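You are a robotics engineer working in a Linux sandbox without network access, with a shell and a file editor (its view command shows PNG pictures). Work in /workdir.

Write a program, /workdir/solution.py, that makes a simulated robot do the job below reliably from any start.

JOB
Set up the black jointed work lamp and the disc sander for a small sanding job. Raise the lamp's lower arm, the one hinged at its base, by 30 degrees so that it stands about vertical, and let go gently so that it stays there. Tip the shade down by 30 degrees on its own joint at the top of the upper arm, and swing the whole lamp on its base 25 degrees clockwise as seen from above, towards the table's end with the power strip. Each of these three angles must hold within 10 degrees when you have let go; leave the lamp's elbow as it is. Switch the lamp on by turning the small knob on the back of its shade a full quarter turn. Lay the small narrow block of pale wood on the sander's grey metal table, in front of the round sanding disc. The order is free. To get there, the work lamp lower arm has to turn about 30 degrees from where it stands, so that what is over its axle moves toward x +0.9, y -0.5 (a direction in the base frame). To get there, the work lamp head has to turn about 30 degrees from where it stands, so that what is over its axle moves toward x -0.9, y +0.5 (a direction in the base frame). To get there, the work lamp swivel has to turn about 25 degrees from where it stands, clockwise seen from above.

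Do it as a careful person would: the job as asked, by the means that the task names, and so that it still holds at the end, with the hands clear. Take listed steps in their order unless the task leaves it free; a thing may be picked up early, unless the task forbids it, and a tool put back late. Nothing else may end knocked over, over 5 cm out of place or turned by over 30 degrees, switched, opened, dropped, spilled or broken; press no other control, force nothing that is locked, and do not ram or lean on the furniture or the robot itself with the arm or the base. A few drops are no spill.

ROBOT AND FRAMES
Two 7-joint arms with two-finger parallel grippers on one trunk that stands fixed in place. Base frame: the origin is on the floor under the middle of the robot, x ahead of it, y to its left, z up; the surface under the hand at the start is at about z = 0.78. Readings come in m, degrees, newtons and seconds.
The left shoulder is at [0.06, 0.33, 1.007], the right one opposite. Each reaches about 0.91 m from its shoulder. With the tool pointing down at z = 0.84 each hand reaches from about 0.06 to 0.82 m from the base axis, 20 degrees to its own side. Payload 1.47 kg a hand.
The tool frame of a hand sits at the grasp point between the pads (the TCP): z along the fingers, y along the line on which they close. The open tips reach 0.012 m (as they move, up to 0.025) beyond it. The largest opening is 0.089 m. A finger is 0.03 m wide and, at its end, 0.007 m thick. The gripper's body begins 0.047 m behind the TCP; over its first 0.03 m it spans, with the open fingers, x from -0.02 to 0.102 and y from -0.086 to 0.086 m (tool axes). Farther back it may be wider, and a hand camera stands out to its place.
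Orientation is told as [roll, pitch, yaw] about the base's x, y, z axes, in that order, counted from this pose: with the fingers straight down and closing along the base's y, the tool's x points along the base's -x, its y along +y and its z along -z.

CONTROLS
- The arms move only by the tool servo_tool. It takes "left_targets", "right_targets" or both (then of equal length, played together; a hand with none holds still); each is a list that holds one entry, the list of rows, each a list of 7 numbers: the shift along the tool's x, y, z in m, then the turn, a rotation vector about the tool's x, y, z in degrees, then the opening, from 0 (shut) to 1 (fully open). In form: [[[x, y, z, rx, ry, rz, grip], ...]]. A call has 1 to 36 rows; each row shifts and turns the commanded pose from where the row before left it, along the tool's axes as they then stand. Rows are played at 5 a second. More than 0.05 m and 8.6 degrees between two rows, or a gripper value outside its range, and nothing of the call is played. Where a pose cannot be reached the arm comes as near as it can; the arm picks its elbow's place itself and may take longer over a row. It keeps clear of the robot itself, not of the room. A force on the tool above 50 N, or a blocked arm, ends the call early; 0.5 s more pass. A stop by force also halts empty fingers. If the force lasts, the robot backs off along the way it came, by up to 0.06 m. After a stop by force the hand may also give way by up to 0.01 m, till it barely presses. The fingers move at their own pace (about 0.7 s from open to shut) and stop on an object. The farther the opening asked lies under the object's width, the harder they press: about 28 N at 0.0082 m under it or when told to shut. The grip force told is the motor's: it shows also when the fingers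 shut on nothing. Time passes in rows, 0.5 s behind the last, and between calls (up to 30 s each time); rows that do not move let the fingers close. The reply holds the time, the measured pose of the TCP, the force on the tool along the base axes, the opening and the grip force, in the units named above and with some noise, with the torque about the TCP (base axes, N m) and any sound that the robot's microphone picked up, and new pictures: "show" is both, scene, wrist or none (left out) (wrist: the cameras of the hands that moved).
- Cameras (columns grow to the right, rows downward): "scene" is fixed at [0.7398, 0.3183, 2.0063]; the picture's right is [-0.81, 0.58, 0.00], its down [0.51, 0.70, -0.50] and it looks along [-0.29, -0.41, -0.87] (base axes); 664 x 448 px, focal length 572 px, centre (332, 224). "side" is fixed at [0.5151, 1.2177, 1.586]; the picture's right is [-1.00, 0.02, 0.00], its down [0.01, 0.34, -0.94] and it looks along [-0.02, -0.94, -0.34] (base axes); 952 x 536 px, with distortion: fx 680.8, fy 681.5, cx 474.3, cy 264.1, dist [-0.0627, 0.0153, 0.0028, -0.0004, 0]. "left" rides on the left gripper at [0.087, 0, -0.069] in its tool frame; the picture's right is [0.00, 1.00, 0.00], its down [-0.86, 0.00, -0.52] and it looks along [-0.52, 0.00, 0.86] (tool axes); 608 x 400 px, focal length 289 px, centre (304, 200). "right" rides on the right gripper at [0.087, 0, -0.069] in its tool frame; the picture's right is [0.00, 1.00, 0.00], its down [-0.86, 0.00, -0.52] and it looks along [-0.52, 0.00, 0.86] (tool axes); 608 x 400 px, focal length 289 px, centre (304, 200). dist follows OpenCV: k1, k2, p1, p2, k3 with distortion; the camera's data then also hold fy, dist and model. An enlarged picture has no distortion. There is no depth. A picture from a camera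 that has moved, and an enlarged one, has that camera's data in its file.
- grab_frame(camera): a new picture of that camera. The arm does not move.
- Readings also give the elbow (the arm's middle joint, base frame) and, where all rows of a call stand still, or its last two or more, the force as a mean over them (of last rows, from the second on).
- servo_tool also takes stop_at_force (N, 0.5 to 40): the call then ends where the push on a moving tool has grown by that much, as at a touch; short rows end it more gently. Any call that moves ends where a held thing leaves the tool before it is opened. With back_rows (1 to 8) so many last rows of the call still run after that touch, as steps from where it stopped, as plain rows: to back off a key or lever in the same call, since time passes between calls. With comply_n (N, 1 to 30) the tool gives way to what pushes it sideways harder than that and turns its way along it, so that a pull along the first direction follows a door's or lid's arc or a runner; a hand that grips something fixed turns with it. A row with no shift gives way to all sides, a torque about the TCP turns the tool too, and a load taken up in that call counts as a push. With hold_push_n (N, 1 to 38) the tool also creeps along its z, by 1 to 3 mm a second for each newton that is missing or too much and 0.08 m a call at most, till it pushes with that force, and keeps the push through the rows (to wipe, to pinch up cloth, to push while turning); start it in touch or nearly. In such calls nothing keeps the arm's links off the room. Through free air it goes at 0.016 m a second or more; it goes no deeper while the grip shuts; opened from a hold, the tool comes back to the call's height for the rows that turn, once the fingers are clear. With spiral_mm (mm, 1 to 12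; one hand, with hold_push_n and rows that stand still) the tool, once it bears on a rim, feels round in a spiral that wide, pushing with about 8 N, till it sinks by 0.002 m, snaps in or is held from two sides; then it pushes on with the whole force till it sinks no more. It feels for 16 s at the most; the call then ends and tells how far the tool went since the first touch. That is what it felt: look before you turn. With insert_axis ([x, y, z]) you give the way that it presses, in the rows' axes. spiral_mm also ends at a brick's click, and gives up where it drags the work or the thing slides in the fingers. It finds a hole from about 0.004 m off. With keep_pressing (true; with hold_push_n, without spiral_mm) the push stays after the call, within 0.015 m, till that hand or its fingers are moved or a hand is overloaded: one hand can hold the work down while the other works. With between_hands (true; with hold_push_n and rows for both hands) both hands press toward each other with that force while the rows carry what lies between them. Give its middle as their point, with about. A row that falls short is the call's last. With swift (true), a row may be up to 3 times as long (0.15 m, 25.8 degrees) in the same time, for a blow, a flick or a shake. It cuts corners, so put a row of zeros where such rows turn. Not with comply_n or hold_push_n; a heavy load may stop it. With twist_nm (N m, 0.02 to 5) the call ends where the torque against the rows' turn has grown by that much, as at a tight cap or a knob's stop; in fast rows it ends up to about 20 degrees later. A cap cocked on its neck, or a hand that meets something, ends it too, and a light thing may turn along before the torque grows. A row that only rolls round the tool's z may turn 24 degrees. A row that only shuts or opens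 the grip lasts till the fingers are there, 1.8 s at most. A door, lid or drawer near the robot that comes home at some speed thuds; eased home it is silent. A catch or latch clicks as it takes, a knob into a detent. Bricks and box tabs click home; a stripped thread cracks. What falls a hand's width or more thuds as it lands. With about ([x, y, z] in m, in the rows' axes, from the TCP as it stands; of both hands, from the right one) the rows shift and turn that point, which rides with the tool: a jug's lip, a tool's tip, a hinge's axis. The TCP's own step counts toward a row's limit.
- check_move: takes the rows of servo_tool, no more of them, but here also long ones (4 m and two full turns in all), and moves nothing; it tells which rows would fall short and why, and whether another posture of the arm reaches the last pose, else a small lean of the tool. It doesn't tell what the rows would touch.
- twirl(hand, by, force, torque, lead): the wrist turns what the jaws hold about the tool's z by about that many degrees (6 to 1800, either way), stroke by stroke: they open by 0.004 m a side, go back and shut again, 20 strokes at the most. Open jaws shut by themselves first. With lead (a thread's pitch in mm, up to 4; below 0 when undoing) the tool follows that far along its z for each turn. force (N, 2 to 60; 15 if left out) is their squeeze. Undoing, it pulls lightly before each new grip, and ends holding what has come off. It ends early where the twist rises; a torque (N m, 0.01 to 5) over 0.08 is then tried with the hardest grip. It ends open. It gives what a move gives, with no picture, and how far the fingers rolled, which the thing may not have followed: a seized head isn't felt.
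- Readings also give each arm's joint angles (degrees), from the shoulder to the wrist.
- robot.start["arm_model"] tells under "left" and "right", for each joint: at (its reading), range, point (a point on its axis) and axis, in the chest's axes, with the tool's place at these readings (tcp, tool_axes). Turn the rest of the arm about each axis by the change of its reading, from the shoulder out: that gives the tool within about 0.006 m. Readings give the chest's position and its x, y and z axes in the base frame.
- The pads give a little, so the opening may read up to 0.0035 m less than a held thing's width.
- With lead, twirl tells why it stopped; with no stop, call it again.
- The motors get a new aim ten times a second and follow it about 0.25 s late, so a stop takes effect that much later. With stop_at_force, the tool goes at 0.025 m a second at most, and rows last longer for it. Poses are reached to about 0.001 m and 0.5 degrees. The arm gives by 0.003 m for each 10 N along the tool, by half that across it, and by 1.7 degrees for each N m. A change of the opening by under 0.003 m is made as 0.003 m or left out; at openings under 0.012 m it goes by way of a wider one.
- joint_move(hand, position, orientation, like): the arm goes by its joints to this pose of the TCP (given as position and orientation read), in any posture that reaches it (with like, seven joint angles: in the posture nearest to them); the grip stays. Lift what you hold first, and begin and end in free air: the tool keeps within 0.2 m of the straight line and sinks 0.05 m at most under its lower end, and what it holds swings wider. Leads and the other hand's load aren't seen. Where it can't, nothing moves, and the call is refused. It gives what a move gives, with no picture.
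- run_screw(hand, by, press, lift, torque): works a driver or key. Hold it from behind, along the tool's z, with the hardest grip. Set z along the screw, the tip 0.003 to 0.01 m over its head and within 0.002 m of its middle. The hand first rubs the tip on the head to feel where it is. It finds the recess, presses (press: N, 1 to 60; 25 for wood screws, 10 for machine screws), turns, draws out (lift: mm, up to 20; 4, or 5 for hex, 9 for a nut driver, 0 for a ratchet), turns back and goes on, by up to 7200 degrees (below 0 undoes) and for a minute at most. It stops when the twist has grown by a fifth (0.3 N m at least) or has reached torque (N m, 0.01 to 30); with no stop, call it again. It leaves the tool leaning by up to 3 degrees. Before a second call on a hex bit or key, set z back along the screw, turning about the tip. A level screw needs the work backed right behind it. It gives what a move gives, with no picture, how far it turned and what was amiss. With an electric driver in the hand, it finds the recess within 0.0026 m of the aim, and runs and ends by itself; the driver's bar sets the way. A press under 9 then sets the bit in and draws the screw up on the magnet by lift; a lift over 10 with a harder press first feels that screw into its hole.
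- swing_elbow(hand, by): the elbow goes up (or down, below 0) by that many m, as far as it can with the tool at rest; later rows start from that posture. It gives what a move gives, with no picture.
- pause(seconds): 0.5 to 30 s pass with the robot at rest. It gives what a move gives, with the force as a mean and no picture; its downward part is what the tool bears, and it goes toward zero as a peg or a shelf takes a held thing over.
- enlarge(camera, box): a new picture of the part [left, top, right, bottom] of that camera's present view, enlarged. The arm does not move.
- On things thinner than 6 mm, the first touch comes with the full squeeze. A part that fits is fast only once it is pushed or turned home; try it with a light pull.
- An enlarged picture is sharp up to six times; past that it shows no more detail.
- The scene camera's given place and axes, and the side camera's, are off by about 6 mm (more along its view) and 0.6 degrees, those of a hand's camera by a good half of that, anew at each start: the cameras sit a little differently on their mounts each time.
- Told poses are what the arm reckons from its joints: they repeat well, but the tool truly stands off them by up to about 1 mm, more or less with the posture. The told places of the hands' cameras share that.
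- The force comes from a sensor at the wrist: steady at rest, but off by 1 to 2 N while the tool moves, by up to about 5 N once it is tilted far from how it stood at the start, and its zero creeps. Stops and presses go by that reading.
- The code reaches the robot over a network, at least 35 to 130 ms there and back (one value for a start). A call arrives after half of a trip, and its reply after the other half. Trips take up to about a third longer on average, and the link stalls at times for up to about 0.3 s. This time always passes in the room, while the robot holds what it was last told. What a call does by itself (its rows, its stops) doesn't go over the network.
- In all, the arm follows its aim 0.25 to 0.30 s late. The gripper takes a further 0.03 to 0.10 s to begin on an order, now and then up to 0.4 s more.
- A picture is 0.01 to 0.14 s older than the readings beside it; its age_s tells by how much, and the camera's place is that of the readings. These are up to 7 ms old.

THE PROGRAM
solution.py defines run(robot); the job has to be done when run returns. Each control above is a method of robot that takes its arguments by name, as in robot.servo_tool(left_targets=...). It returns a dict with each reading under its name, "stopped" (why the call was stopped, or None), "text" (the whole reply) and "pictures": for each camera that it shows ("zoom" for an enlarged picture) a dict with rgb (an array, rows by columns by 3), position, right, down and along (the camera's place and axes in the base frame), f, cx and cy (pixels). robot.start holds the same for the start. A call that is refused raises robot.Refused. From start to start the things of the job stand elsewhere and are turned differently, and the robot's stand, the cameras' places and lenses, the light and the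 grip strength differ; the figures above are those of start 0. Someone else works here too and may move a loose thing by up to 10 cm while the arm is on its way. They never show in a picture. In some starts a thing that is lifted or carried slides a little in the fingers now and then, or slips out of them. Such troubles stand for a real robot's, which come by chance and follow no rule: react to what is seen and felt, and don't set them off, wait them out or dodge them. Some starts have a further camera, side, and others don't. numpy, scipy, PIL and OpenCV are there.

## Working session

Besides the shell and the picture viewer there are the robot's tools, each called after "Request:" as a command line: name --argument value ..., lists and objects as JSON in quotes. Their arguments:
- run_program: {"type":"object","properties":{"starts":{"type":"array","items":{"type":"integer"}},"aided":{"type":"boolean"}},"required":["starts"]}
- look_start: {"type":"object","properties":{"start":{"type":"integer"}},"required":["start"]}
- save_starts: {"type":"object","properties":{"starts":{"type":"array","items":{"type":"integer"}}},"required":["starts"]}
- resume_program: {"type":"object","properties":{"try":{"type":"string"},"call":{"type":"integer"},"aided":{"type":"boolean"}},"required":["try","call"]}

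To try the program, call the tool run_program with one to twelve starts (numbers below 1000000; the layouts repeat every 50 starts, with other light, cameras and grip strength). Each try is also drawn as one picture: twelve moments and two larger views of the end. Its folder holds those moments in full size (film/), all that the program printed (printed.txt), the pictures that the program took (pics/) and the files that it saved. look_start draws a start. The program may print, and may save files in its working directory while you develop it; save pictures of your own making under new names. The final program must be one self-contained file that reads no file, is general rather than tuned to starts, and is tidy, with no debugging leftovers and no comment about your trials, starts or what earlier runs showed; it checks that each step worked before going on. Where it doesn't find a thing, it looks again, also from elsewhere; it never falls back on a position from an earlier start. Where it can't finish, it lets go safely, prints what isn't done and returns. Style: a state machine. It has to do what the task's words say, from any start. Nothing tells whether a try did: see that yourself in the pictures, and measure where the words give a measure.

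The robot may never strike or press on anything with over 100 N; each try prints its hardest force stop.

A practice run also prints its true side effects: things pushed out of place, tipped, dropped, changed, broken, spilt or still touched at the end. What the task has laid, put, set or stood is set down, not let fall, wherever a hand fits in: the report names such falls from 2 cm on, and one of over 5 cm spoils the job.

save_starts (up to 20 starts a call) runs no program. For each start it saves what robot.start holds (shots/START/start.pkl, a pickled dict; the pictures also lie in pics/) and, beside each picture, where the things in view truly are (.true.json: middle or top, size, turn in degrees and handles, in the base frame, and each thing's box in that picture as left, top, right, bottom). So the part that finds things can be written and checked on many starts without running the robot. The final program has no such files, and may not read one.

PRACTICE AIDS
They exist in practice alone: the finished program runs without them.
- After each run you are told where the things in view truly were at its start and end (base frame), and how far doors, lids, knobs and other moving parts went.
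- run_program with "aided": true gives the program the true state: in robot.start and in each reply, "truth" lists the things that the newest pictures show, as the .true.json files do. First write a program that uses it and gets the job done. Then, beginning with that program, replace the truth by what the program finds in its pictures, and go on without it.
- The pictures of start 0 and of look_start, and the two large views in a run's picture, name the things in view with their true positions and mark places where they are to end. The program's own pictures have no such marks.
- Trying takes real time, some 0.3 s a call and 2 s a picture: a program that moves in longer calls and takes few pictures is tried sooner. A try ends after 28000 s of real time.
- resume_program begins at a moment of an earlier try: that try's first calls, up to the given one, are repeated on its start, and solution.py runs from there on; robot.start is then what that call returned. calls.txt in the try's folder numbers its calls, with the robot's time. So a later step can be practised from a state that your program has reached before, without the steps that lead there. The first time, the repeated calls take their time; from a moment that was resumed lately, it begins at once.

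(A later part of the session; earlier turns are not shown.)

```bash
cd /workdir && sed -n 521,1045p solution.py
```

```text
            self.grip = min(opening / FULL_OPENING, 1.0)
        self.play([[0, 0, 0, 0, 0, 0, self.grip]] * 4)

    def withdraw(self, distance):
        self.follow([self.pose @ shift(-distance * Z)], step=0.02)
        self.engaged = False


# ----------------------------------------------------------------------------------------- job

LAMP_CHANGE = np.array([0, 0, 0, -25.0, -30.0, 0, 30.0])
LAMP_TOLERANCE, LAMP_AIM = 10.0, 5.0
LOWER_WHILE_TIPPING = -12.0
JOINT_STEPS = {SWIVEL: "swing the lamp by 25 degrees", LOWER: "raise the lower arm by 30 degrees",
               ELBOW: "leave the elbow as it is", HEAD: "tip the shade by 30 degrees"}
SWITCH_STEP, BLOCK_STEP = "switch the lamp on", "lay the block on the sander's table"
DISTANT_VIEW_SPREAD = [0.007, 0.007, 0.002, 0, 0, 0, 0]
KNOB_OPENING = 0.04
MOST_VISITS = 20

# Postures of the left arm, elbow out: over the bench with wrist travel for the knob, and aside.
READY_POSTURE = np.array([88.0, -52, -33, 97, -32, 126, -133])
ASIDE = np.array([-45.0, 0, 0, 0, 0, 0, 0])

# Postures of the right arm, camera on top: viewing the lamp, and elbow up over the sander.
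VIEWING_POSTURE = np.array([-7.0, -24, -20, 103, -106, -52, 103])
STEERING_POSTURE = np.array([25.0, 52, -40, 98, -35, -82, 14])

# Room that the bench and the sander take up, as boxes in the frame of the sander's table.
TABLE_HEIGHT, BENCH_FRONT = 0.093, -0.115
OBSTACLES = np.array([
    [(BENCH_FRONT, -0.25, -0.2), (0.5, 0.4, -TABLE_HEIGHT)],           # bench under the sander
    [(BENCH_FRONT - 0.03, -0.9, -0.2), (0.5, -0.25, -TABLE_HEIGHT)],   # bench beside it
    [(0.035, -0.262, -0.1), (0.3, 0.115, -0.07)],                      # base plate
    [(-0.005, -0.252, -0.07), (0.1, -0.19, -0.008)],                   # switch box
    [(-0.058, -0.1, -0.028), (0.058, 0.1, 0)],                         # table
    [(0.08, -0.265, -0.1), (0.3, 0.115, 0.062)],                       # housing and belt's rest
    [(0.06, -0.11, -0.1), (0.3, 0.115, 0.14)],                         # disc and guard
    [(0.085, -0.2, -0.1), (0.2, -0.1, 0.245)],                         # belt arm
    [(0.04, -0.165, 0.165), (0.09, -0.148, 0.185)]])                   # belt's lever

# The block's way to the table (x, y, yaw in the same frame) and its height over the table's top.
CARRY_WAY = ((0.02, -0.37, -20), (-0.045, -0.3, -15), (-0.045, -0.14, 0))
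CARRY_HEIGHT, CARRY_WRIST = 0.03, -150.0

# A way to hold the block: `hold` is the tool's pose in a level frame under the block's middle.
Grasp = namedtuple("Grasp", "yaw hold opening")


def gripper_points(opening):
    """Points that fill fingers (but for their tips), links, body, camera and wrist."""
    half = opening / 2
    boxes = (((-0.015, 0.015), half + 0.011, (-0.02, 0.005)),
             ((-0.02, 0.02), half + 0.028, (-0.047, -0.02)),
             ((-0.02, 0.02), half + 0.042, (-0.11, -0.047)),
             ((0.02, 0.102), 0.03, (-0.11, -0.047)),
             ((-0.04, 0.04), 0.055, (-0.25, -0.077)))
    return np.vstack([list(product(*(np.linspace(low, high, int((high - low) / 0.015) + 2)
                                     for low, high in (x, (-y, y), z)))) for x, y, z in boxes])


class Job:
    """The state machine. Each state does one step, checks it and returns the next state."""

    def __init__(self, robot):
        self.robot = robot
        self.left, self.right = Hand(robot, "left"), Hand(robot, "right")
        self.lamp = self.sander = self.block = self.lamp_goal = self.grasp = None
        self.free_force = np.zeros(3)
        self.carrying = False
        self.knob_stops = 0
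        self.obstacles, self.misses = OBSTACLES, []
        self.visits = Counter()
        self.undone = {SWITCH_STEP, BLOCK_STEP, *(JOINT_STEPS[joint] for joint in (SWIVEL, LOWER, HEAD))}

    def run(self):
        after_trouble = {
            self.switch_on: self.survey,
            self.take_arm: self.check_lamp, self.swing_lamp: self.check_lamp,
            self.tip_shade: self.check_lamp, self.raise_arm: self.check_lamp,
            self.pick_block: self.find_block, self.place_block: self.find_block}
        state = self.get_ready
        while state and self.visits[state] < MOST_VISITS:
            self.visits[state] += 1
            try:
                state = state()
            except (Trouble, self.robot.Refused) as trouble:
                print(f"{state.__name__}: {trouble}")
                self.let_go()
                state = after_trouble.get(state, state)
        self.let_go()
        print("Not done: " + "; ".join(sorted(self.undone)) if self.undone else "The job is done.")

    def let_go(self):
        """Put the block back if it is still held, open the hands and draw them clear."""
        if self.carrying and self.holds_block():
            if self.from_table(self.right.pose)[1] > -0.3:
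                self.right.follow([self.carry_pose(*stop) for stop in CARRY_WAY[1::-1]])
            self.set_down(self.right.pose[2, 3] - self.grasp.hold[2, 3] - self.lamp.state[2])
        self.carrying = False
        right_opening = self.grasp.opening if self.grasp else FULL_OPENING
        for hand, opening in ((self.left, KNOB_OPENING), (self.right, right_opening)):
            if hand.engaged:
                hand.rest(opening)
                hand.withdraw(0.07)

    # Finding things

    def room_views(self):
        return [View(camera, self.robot.grab_frame(camera=camera)["pictures"][camera])
                for camera in ("scene", "side") if camera in self.robot.start["pictures"]]

    def get_ready(self):
        """Bring the left arm into its working posture; a large change is made clear of the lamp."""
        if np.abs(self.left.joints - READY_POSTURE).max() > 30:
            self.left.travel(np.r_[max(self.left.joints[0] + ASIDE[0], -150), self.left.joints[1:]])
            self.left.travel(READY_POSTURE + ASIDE)
            self.left.travel(READY_POSTURE)
        return self.survey

    def survey(self):
        """Find lamp and sander; each further visit looks from a different place."""
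        if self.visits[self.survey] > 1:
            place = self.visits[self.survey] % 4
            self.right.travel(VIEWING_POSTURE + [10 * (-1) ** place, 0, 0, 0, 0, 0, 0])
            ready = self.left.forward(READY_POSTURE)[0]
            self.left.go(shift([-0.02 * place, 0, 0.02]) @ ready @ turn(Z, -12 * place))
        left = self.left.look()
        views = self.room_views() + [left, self.right.look()]
        states = candidates(LAMP, views, np.array([0.85, -0.2, BENCH_HEIGHT, 0, 0, 0, 0]),
                            (0.16, 0.32), range(120, 181, 3), 0.008)
        tracks = [Track(LAMP, state, [0.02, 0.02, 0.004, 4, 1, 1, 1]) for state in states]
        self.lamp = best_fit(tracks, views, 0.008, 0.65)
        if self.lamp is None:
            raise Trouble("the lamp is not to be seen")
        self.lamp.expect(self.lamp.state, DISTANT_VIEW_SPREAD)
        states = candidates(SANDER, [left], np.array([0.45, 0.15, BENCH_HEIGHT + TABLE_HEIGHT, 0]),
                            (0.15, 0.25), range(-24, 25, 3), 0.004)
        tracks = [Track(SANDER, state, [0.02, 0.02, 0.004, 4], self.lamp) for state in states]
        self.sander = best_fit(tracks, [left], 0.004, 0.8)
        if self.sander is None:
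            raise Trouble("the sander's table is not to be seen")
        return self.switch_on

    def watch_lamp(self, views, expected=None):
        """Update the lamp's state from new views, after a move that should have led to `expected`."""
        before = self.lamp.state
        if expected is None:
            guesses, spread, reach = [before] * 3, [0, 0, 0, 0.2, 0.1, 0.1, 0.2], (0.006, 0.012, 0.024)
        else:
            nudges = 7 * np.eye(7)[[SWIVEL, LOWER, HEAD]]
            guesses = [expected, before, (expected + before) / 2,
                       *(expected + nudges), *(expected - nudges)]
            spread, reach = [0, 0, 0, 4, 3, 1, 4], 0.01
        tracks = [deepcopy(self.lamp) for _ in guesses]
        for track, guess in zip(tracks, guesses):
            track.expect(guess, spread)
        best = best_fit(tracks, views, reach, 0.5)
        if best is None:
            raise Trouble("the lamp is not where it should be")
        self.lamp = best

    def lamp_error(self):
        return self.lamp.state - self.lamp_goal

    # The switch

    def at_knob(self, distance, roll):
        """The left hand's pose on the knob's axis; at roll -90 its camera is on top."""
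        facing = frame(KNOB_FOOT + distance * KNOB_AXIS, -KNOB_AXIS, np.cross(Z, KNOB_AXIS))
        return self.lamp.body(SHADE) @ facing @ turn(Z, roll)

    def switch_on(self):
        """Turn the knob to its stop. Views at two rolls take out the camera's mounting error."""
        hand = self.left
        hand.grip = 1.0
        for distance, roll in ((0.09, 0), (0.07, -90)):
            hand.go(self.at_knob(distance, roll))
            hand.rest()
            self.watch_lamp([hand.look()])
        if self.lamp_goal is None:
            self.lamp_goal = self.lamp.state + LAMP_CHANGE
        hand.rest(KNOB_OPENING)
        hand.engaged = True
        hand.go(self.at_knob(0.03, -90), within=0.004, stop_at_force=5)
        hand.rest(0)
        if not 0.008 < hand.opening < 0.022:
            raise Trouble("the knob is not between the fingers")
        held = hand.pose
        hand.go(held @ turn(Z, 88), swing=5)
        if hand.follow([held @ turn(Z, 104)], swing=1.5, twist_nm=0.12):
            self.knob_stops += 1
        hand.rest(KNOB_OPENING)
        repeated = self.visits[self.switch_on] > 1
        if not (self.knob_stops > 1 or hand.clicked and (self.knob_stops or repeated)):
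            raise Trouble("the knob's click or stop is still missing")
        self.undone.discard(SWITCH_STEP)
        hand.withdraw(0.05)
        hand.go(shift([-0.05, 0.09, 0]) @ self.at_knob(0.08, -70))
        return self.take_arm

    # The lamp's joints

    def arm_grasp(self):
        """The right hand's pose round both bars of the lower arm, turned away from the sander."""
        along = unit(ELBOW_PIVOT - FOOT_PIVOT)
        aside = np.clip(10 - self.lamp_error()[SWIVEL], -15, 0)
        grasp = turn(along, aside, FOOT_PIVOT) @ frame(FOOT_PIVOT + 0.22 * along, -Y, along)
        return self.lamp.body(LOWER_ARM) @ grasp @ turn(Y, -3) @ shift(-0.005 * Z)

    def arm_standoff(self):
        return self.arm_grasp() @ shift([0.07, 0, -0.19]) @ turn(Y, -15)

    def take_arm(self):
        hand = self.right
        hand.travel(VIEWING_POSTURE)
        self.watch_lamp(self.room_views() + [hand.look()], self.lamp.state)
        hand.travel(hand.posture(self.arm_standoff(), STEERING_POSTURE))
        self.watch_lamp([hand.look()])
        hand.engaged = True
        hand.go(self.arm_grasp() @ shift(-0.06 * Z))
        hand.go(self.arm_grasp(), stop_at_force=6)
        hand.rest()
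        self.free_force = hand.force
        hand.rest(0)
        if not 0.022 < hand.opening < 0.045:
            raise Trouble("the lamp's arm is not between the fingers")
        return self.swing_lamp if self.lamp_error()[HEAD] < -LAMP_AIM else self.raise_arm

    def steer(self, *waypoints):
        """Lead the held lamp through (swivel, lower arm) offsets from its goal, then ease off.

        Every short call starts from the measured pose, which makes up for the arm's give, and
        the hand yields to loads across the lamp's plane, which would only strain its hinges.
        """
        hand, state = self.right, self.lamp.state
        link = self.lamp.body(LOWER_ARM)
        hold = np.linalg.inv(link) @ hand.pose
        path = []
        for offsets in waypoints:
            goal = state.copy()
            goal[[SWIVEL, LOWER]] = self.lamp_goal[[SWIVEL, LOWER]] + offsets
            path += list(np.linspace(state, goal, int(np.abs(goal - state).max() / 4) + 2)[1:])
            state = goal
        for reached in path + [state]:
            self.lamp.expect(reached, np.zeros(7))
            link = self.lamp.body(LOWER_ARM)
            hand.go(link @ hold, within=0.04, step=0.006, swing=1.5)
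            across = (hand.force - self.free_force) @ link[:3, 1]
            hold[1, 3] += 0.0002 * (across - np.clip(across, -8, 8))
        for _ in range(3):
            load = hand.force - self.free_force
            load -= link[:3, 1] * (load @ link[:3, 1])
            if np.linalg.norm(load) > 4:
                hand.follow([shift(0.0004 * load) @ hand.pose], step=0.004)
        self.watch_lamp(self.room_views() + [self.left.look()], state)

    def swing_lamp(self):
        """Swing the lamp, lifting the shade over the sander but keeping it in the left hand's reach."""
        lower = LOWER_WHILE_TIPPING - LAMP_CHANGE[LOWER]
        self.steer((0.6 * self.lamp_error()[SWIVEL], lower), (0, lower))
        if np.abs(self.lamp_error()[[SWIVEL, LOWER]] - (0, lower)).max() > LAMP_TOLERANCE:
            raise Trouble("the lamp did not follow the hand")
        return self.tip_shade

    def tip_shade(self):
        """Push the dome round its hinge with shut fingertips, aiming at the elbow to spare it."""
        hand, state = self.left, self.lamp.state
        outward = unit((DOME_CENTRE - ELBOW_PIVOT) * [1, 0, 1])
        spot = DOME_CENTRE + DOME_RADIUS * outward
        direction = self.lamp.body(SHADE - 1)[:3, :3] @ -outward
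        states = np.tile(state, (11, 1))
        states[:, HEAD] = np.linspace(state[HEAD], self.lamp_goal[HEAD], 11)
        arc = [frame(move(LAMP.bodies(each)[SHADE], spot) - TIP_LENGTH * direction, direction, Z)
               for each in states]
        hand.grip = 0.0
        hand.go(arc[0] @ shift(-0.07 * Z), arc[0] @ shift(-0.02 * Z))
        hand.engaged = True
        hand.go(*arc, step=0.004, within=0.02, stop_at_force=35)
        hand.withdraw(0.09)
        hand.rest(FULL_OPENING)
        self.watch_lamp(self.room_views() + [hand.look()], states[-1])
        return self.tip_shade if self.lamp_error()[HEAD] < -LAMP_AIM else self.raise_arm

    def raise_arm(self):
        """Stop just short of upright, where the hand would lose its leverage on the swivel."""
        for _ in range(3):
            self.steer((1, 1.5))
            if np.abs(self.lamp_error()[[SWIVEL, LOWER]]).max() < LAMP_AIM - 1:
                break
        self.right.rest(FULL_OPENING)
        self.right.withdraw(0.07)
        return self.check_lamp

    def check_lamp(self):
        """With both hands off the lamp, measure its angles and take hold again if one is off."""
        hand = self.right
        if np.abs(hand.joints - VIEWING_POSTURE).max() > 30:
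            if np.linalg.norm(hand.pose[:3, 3] - self.arm_grasp()[:3, 3]) < 0.15:
                hand.go(self.arm_standoff(), within=0.04)
        hand.travel(VIEWING_POSTURE + [-8 * (self.visits[self.check_lamp] % 2), 0, 0, 0, 0, 0, 0])
        self.watch_lamp(self.room_views() + [self.left.look(), hand.look()], self.lamp.state)
        error = self.lamp_error()
        for joint, step in JOINT_STEPS.items():
            (self.undone.add if abs(error[joint]) > LAMP_TOLERANCE else self.undone.discard)(step)
        if max(abs(error[SWIVEL]), abs(error[LOWER]), -error[HEAD]) > LAMP_AIM:
            if self.visits[self.check_lamp] < 3 or np.abs(error[[SWIVEL, LOWER]]).max() > LAMP_TOLERANCE:
                return self.take_arm
        return self.make_room

    def make_room(self):
        """Turn the left arm aside, so that the right one can work over the sander's table."""
        self.left.travel(READY_POSTURE + ASIDE)
        return self.find_block

    # The block

    def over_table(self, x, y, height, yaw=0, hold=FINGERS_DOWN):
        """A pose of the right hand, placed in the frame of the sander's table."""
        return self.sander.body() @ shift([x, y, height]) @ turn(Z, yaw) @ hold

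    def carry_pose(self, x, y, yaw):
        return self.over_table(x, y, CARRY_HEIGHT, yaw, self.grasp.hold)

    def from_table(self, pose):
        return move(np.linalg.inv(self.sander.body()), pose[:3, 3])

    def wrist_angle(self, pose):
        """The right arm's last joint when it reaches the pose from straight above."""
        return wrap(azimuth(pose[:3, 3] - self.right.pivots[0]) - azimuth(pose[:3, 1]) - 90)

    def present_wrist(self):
        return self.right.joints[6] + wrap(self.wrist_angle(self.right.pose) - self.right.joints[6])

    def downward_posture(self, pose):
        bearing = azimuth(pose[:3, 3] - self.right.pivots[0])
        return self.right.posture(pose, np.array([bearing, 15, 0, 80, 0, 80, self.wrist_angle(pose)]))

    def overview(self, wrist):
        """The pose high over the bench where the wrist can turn freely, at this angle of it."""
        pose = self.over_table(-0.045, -0.48, 0.27)
        return pose @ turn(Z, np.clip(wrist, -160, 160) - self.wrist_angle(pose))

    def rise(self, wrist):
        """Go up to the overview, and turn the wrist there."""
        hand = self.right
        if hand.pose[2, 3] < self.overview(wrist)[2, 3] - 0.02:
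            hand.follow([self.overview(self.present_wrist())])
        hand.travel(self.downward_posture(self.overview(wrist)))

    def holds_block(self):
        self.right.rest()
        return 0.018 < self.right.opening < self.grasp.opening - 0.008

    def look_for(self, shapes, view, centre, extent, height_spread=0.002, least_support=0.8):
        """The shapes' best fit over the bench near `centre` and at about its height, or None."""
        tracks, spread = [], [0.01, 0.01, height_spread, 10]
        for state in candidates(shapes[0], [view], np.r_[centre, 0], extent, range(0, 180, 10), 0.004):
            x, y, _ = self.from_table(shift(state[:3]))
            if x > BENCH_FRONT - 0.03 and y < 0.12 and view.shows(shapes[0].points(state)):
                tracks += [Track(shape, state, spread, self.lamp) for shape in shapes]
        return best_fit(tracks, [view], 0.004, least_support)

    def note_cleaner(self, view, centre):
        """Count the yellow belt cleaning block among the obstacles, if the view shows it."""
        cleaner = self.look_for([CLEANER], view, centre, (0.16, 0.32))
        if cleaner:
            corners = move(np.linalg.inv(self.sander.body()), CLEANER.points(cleaner.state))
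            self.obstacles = np.vstack([OBSTACLES, [[corners.min(0), corners.max(0)]]])

    def find_block(self):
        """Look over the bench, then on and under the sander's table, then farther out."""
        hand = self.right
        self.rise(CARRY_WRIST)
        hand.rest(FULL_OPENING)
        overview = hand.pose
        lookouts = (overview,
                    self.over_table(-0.06, -0.17, 0.14),
                    self.over_table(-0.12, -0.07, 0.07) @ turn(Y, -20),
                    self.over_table(-0.05, -0.62, 0.22, -55),
                    self.over_table(0.1, -0.55, 0.2, -20))
        for pose in lookouts:
            hand.follow([overview, pose])
            view = hand.look()
            below = np.r_[pose[:2, 3] + 0.14 * X[:2], self.lamp.state[2]]
            self.note_cleaner(view, below - 0.09 * X)
            self.block = (self.look_for(BLOCKS, view, below, (0.28, 0.32))
                          or self.look_for(BLOCKS, view, self.sander.state[:3], (0.08, 0.12))
                          or self.look_for(BLOCKS, view, below + [-0.09, 0, 0.025], (0.16, 0.32), 0.01))
            if self.block:
                return self.finish if self.block_in_place() else self.pick_block
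        raise Trouble("the block is not to be seen")

    def clearance(self, points):
        """The least gap between the points and the obstacles."""
        points = move(np.linalg.inv(self.sander.body()), points)[:, None]
        gaps = np.maximum(self.obstacles[:, 0] - points, points - self.obstacles[:, 1]).clip(0)
        return np.linalg.norm(gaps, axis=2).min()

    def room_for(self, pose, opening):
        """The gripper's clearance on the way from the overview to the pose."""
        start, standoff = self.overview(self.wrist_angle(pose)), pose @ shift(-0.12 * Z)
        way = [pose, pose @ shift(-0.05 * Z)] + [shift(share * (start - standoff)[:3, 3]) @ standoff
                                                 for share in (0, 0.25, 0.5)]
        points = gripper_points(opening)
        return self.clearance(np.vstack([move(each, points) for each in way]))

    def grasp_options(self):
        """Ways to hold the block, with costs: upright and square across its middle is best.

        The jaws straighten a block that they meet askew. Ways that have just failed cost more.
        """
        for yaw, along, lean in product(range(0, 360, 15), (0, -0.015, 0.015), range(0, 51, 10)):
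            sine, cosine = np.sin(np.radians(lean)), np.cos(np.radians(lean))
            hold = (shift([along - 0.012 * sine, 0, TIP_LENGTH * cosine + 0.015 * sine + 0.002])
                    @ turn(Y, -lean) @ FINGERS_DOWN)
            pose = self.block.body() @ turn(Z, yaw) @ hold
            wrist, (square, askew) = self.wrist_angle(pose), np.abs(turn(Z, yaw)[:2, 0])
            if abs(wrist) < 165 and (along == 0 or askew < 0.6):
                failed = sum((pose[:3, 1] @ miss[:3, 1]) ** 8 for miss in self.misses
                             if np.linalg.norm((pose - miss)[:3, 3]) < 0.03)
                cost = lean / 10 + 100 * abs(along) + askew * (5 + 4 * square) + wrist / 200 + 8 * failed
                opening = min(0.018 + 0.028 * square + 0.072 * askew, FULL_OPENING)
                yield cost, pose, Grasp(yaw, hold, opening)

    def plan_grasp(self):
        """The cheapest way to hold the block for which there is room and reach."""
        best, least = None, np.inf
        for cost, pose, grasp in sorted(self.grasp_options(), key=lambda option: option[0]):
            if cost >= least:
                break
            room = self.room_for(pose, grasp.opening)
            cost += 400 * max(0.015 - room, 0)
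            place = self.over_table(0.01, 0.01, CARRY_HEIGHT, hold=grasp.hold)
            if room > 0.002 and cost < least and all(self.downward_posture(each) is not None
                                                     for each in (pose, place)):
                best, least = grasp, cost
        if best is None:
            raise Trouble("there is no room to grasp the block")
        return best

    def pick_block(self):
        """Come down on the block in stages, looking at each in case it has been moved."""
        hand = self.right
        self.grasp = self.plan_grasp()
        planned = self.block.state
        goal = self.block.body() @ turn(Z, self.grasp.yaw) @ self.grasp.hold
        self.misses.append(goal)
        self.rise(self.wrist_angle(goal))
        hand.grip = self.grasp.opening / FULL_OPENING
        for distance in (0.12, 0.06):
            hand.go(goal @ shift(-distance * Z), within=0.03)
            hand.rest()
            view = hand.look()
            self.block = (self.look_for(BLOCKS, view, planned[:3], (0.12, 0.12))
                          or self.look_for(BLOCKS, view, planned[:3], (0.04, 0.04), 0.012, 0.65))
            if self.block is None:
                raise Trouble("the block has gone")
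            turned = wrap(2 * (self.block.state[3] - planned[3])) / 2
            if np.linalg.norm(self.block.state[:3] - planned[:3]) > 0.018 or abs(turned) > 15:
                self.misses.pop()
                return self.pick_block
            heading = planned[3] + turned + self.grasp.yaw
            goal = shift(np.r_[self.block.state[:2], planned[2]]) @ turn(Z, heading) @ self.grasp.hold
        hand.engaged = True
        hand.go(goal @ shift(-0.055 * Z))
        if hand.follow([goal], stop_at_force=6):
            hand.follow([hand.pose @ shift(-0.002 * Z)])
        if np.linalg.norm(offset_between(hand.pose, goal)[0]) > 0.016:
            raise Trouble("something is in the fingers' way")
        hand.rest(0)
        self.carrying = True
        if not self.holds_block():
            raise Trouble("the block is not between the fingers")
        self.misses.clear()
        hand.go(*self.way_out(), step=0.02)
        return self.place_block

    def way_out(self):
        """Lift the block to carrying height, first drawing it clear of what overhangs it."""
        pose = shift(0.008 * Z) @ self.right.pose
        overhead = lathe(self.block.state[:3], Z, [(0.075, 0.042)])
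        ways = -self.sander.body()[:3, :2].T
        draws = (distance * way for distance in np.arange(0, 0.12, 0.005) for way in ways)
        draw = next((draw for draw in draws if self.clearance(overhead + draw) > 0.004), ORIGIN)
        clear = shift(draw) @ pose
        return pose, clear, shift((self.carry_pose(0, 0, 0) - clear)[2, 3] * Z) @ clear

    def set_down(self, gap):
        """Lower the held block, expected this high over a surface, until it touches."""
        hand = self.right
        start = hand.pose
        return bool(gap > 0.035 and hand.follow([shift((0.03 - gap) * Z) @ start], stop_at_force=4)
                    or hand.follow([shift(-(gap + 0.018) * Z) @ start], step=0.0015, stop_at_force=3))

    def place_block(self):
        """Carry the block round the front of the sander and lay it in the middle of its table."""
        hand = self.right
        spin = self.present_wrist() - CARRY_WRIST
        if spin > 70:
            hand.travel(self.downward_posture(turn(Z, spin, hand.pose[:3, 3]) @ hand.pose))
        stops = [stop for stop in CARRY_WAY if stop[1] > self.from_table(hand.pose)[1]] + [(0, 0, 0)]
        hand.go(*(self.carry_pose(*stop) for stop in stops), within=0.02)
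        if not self.set_down(CARRY_HEIGHT) or not self.holds_block():
            raise Trouble("the block did not come down on the table")
        self.carrying = False
        hand.rest(self.grasp.opening)
        hand.withdraw(0.04)
        hand.go(self.over_table(-0.035, -0.04, 0.13, hold=self.grasp.hold), within=0.04)
        hand.rest(FULL_OPENING)
        self.block = self.look_for(BLOCKS, hand.look(), self.sander.state[:3], (0.08, 0.12))
        return self.finish if self.block and self.block_in_place() else self.find_block

    def block_in_place(self):
        return np.all(np.abs(self.from_table(self.block.body())) < [0.025, 0.04, 0.015])

    def finish(self):
        self.undone.discard(BLOCK_STEP)
        self.rise(CARRY_WRIST)
        self.right.travel(self.right.home)
        return None


def run(robot):
    Job(robot).run()
```

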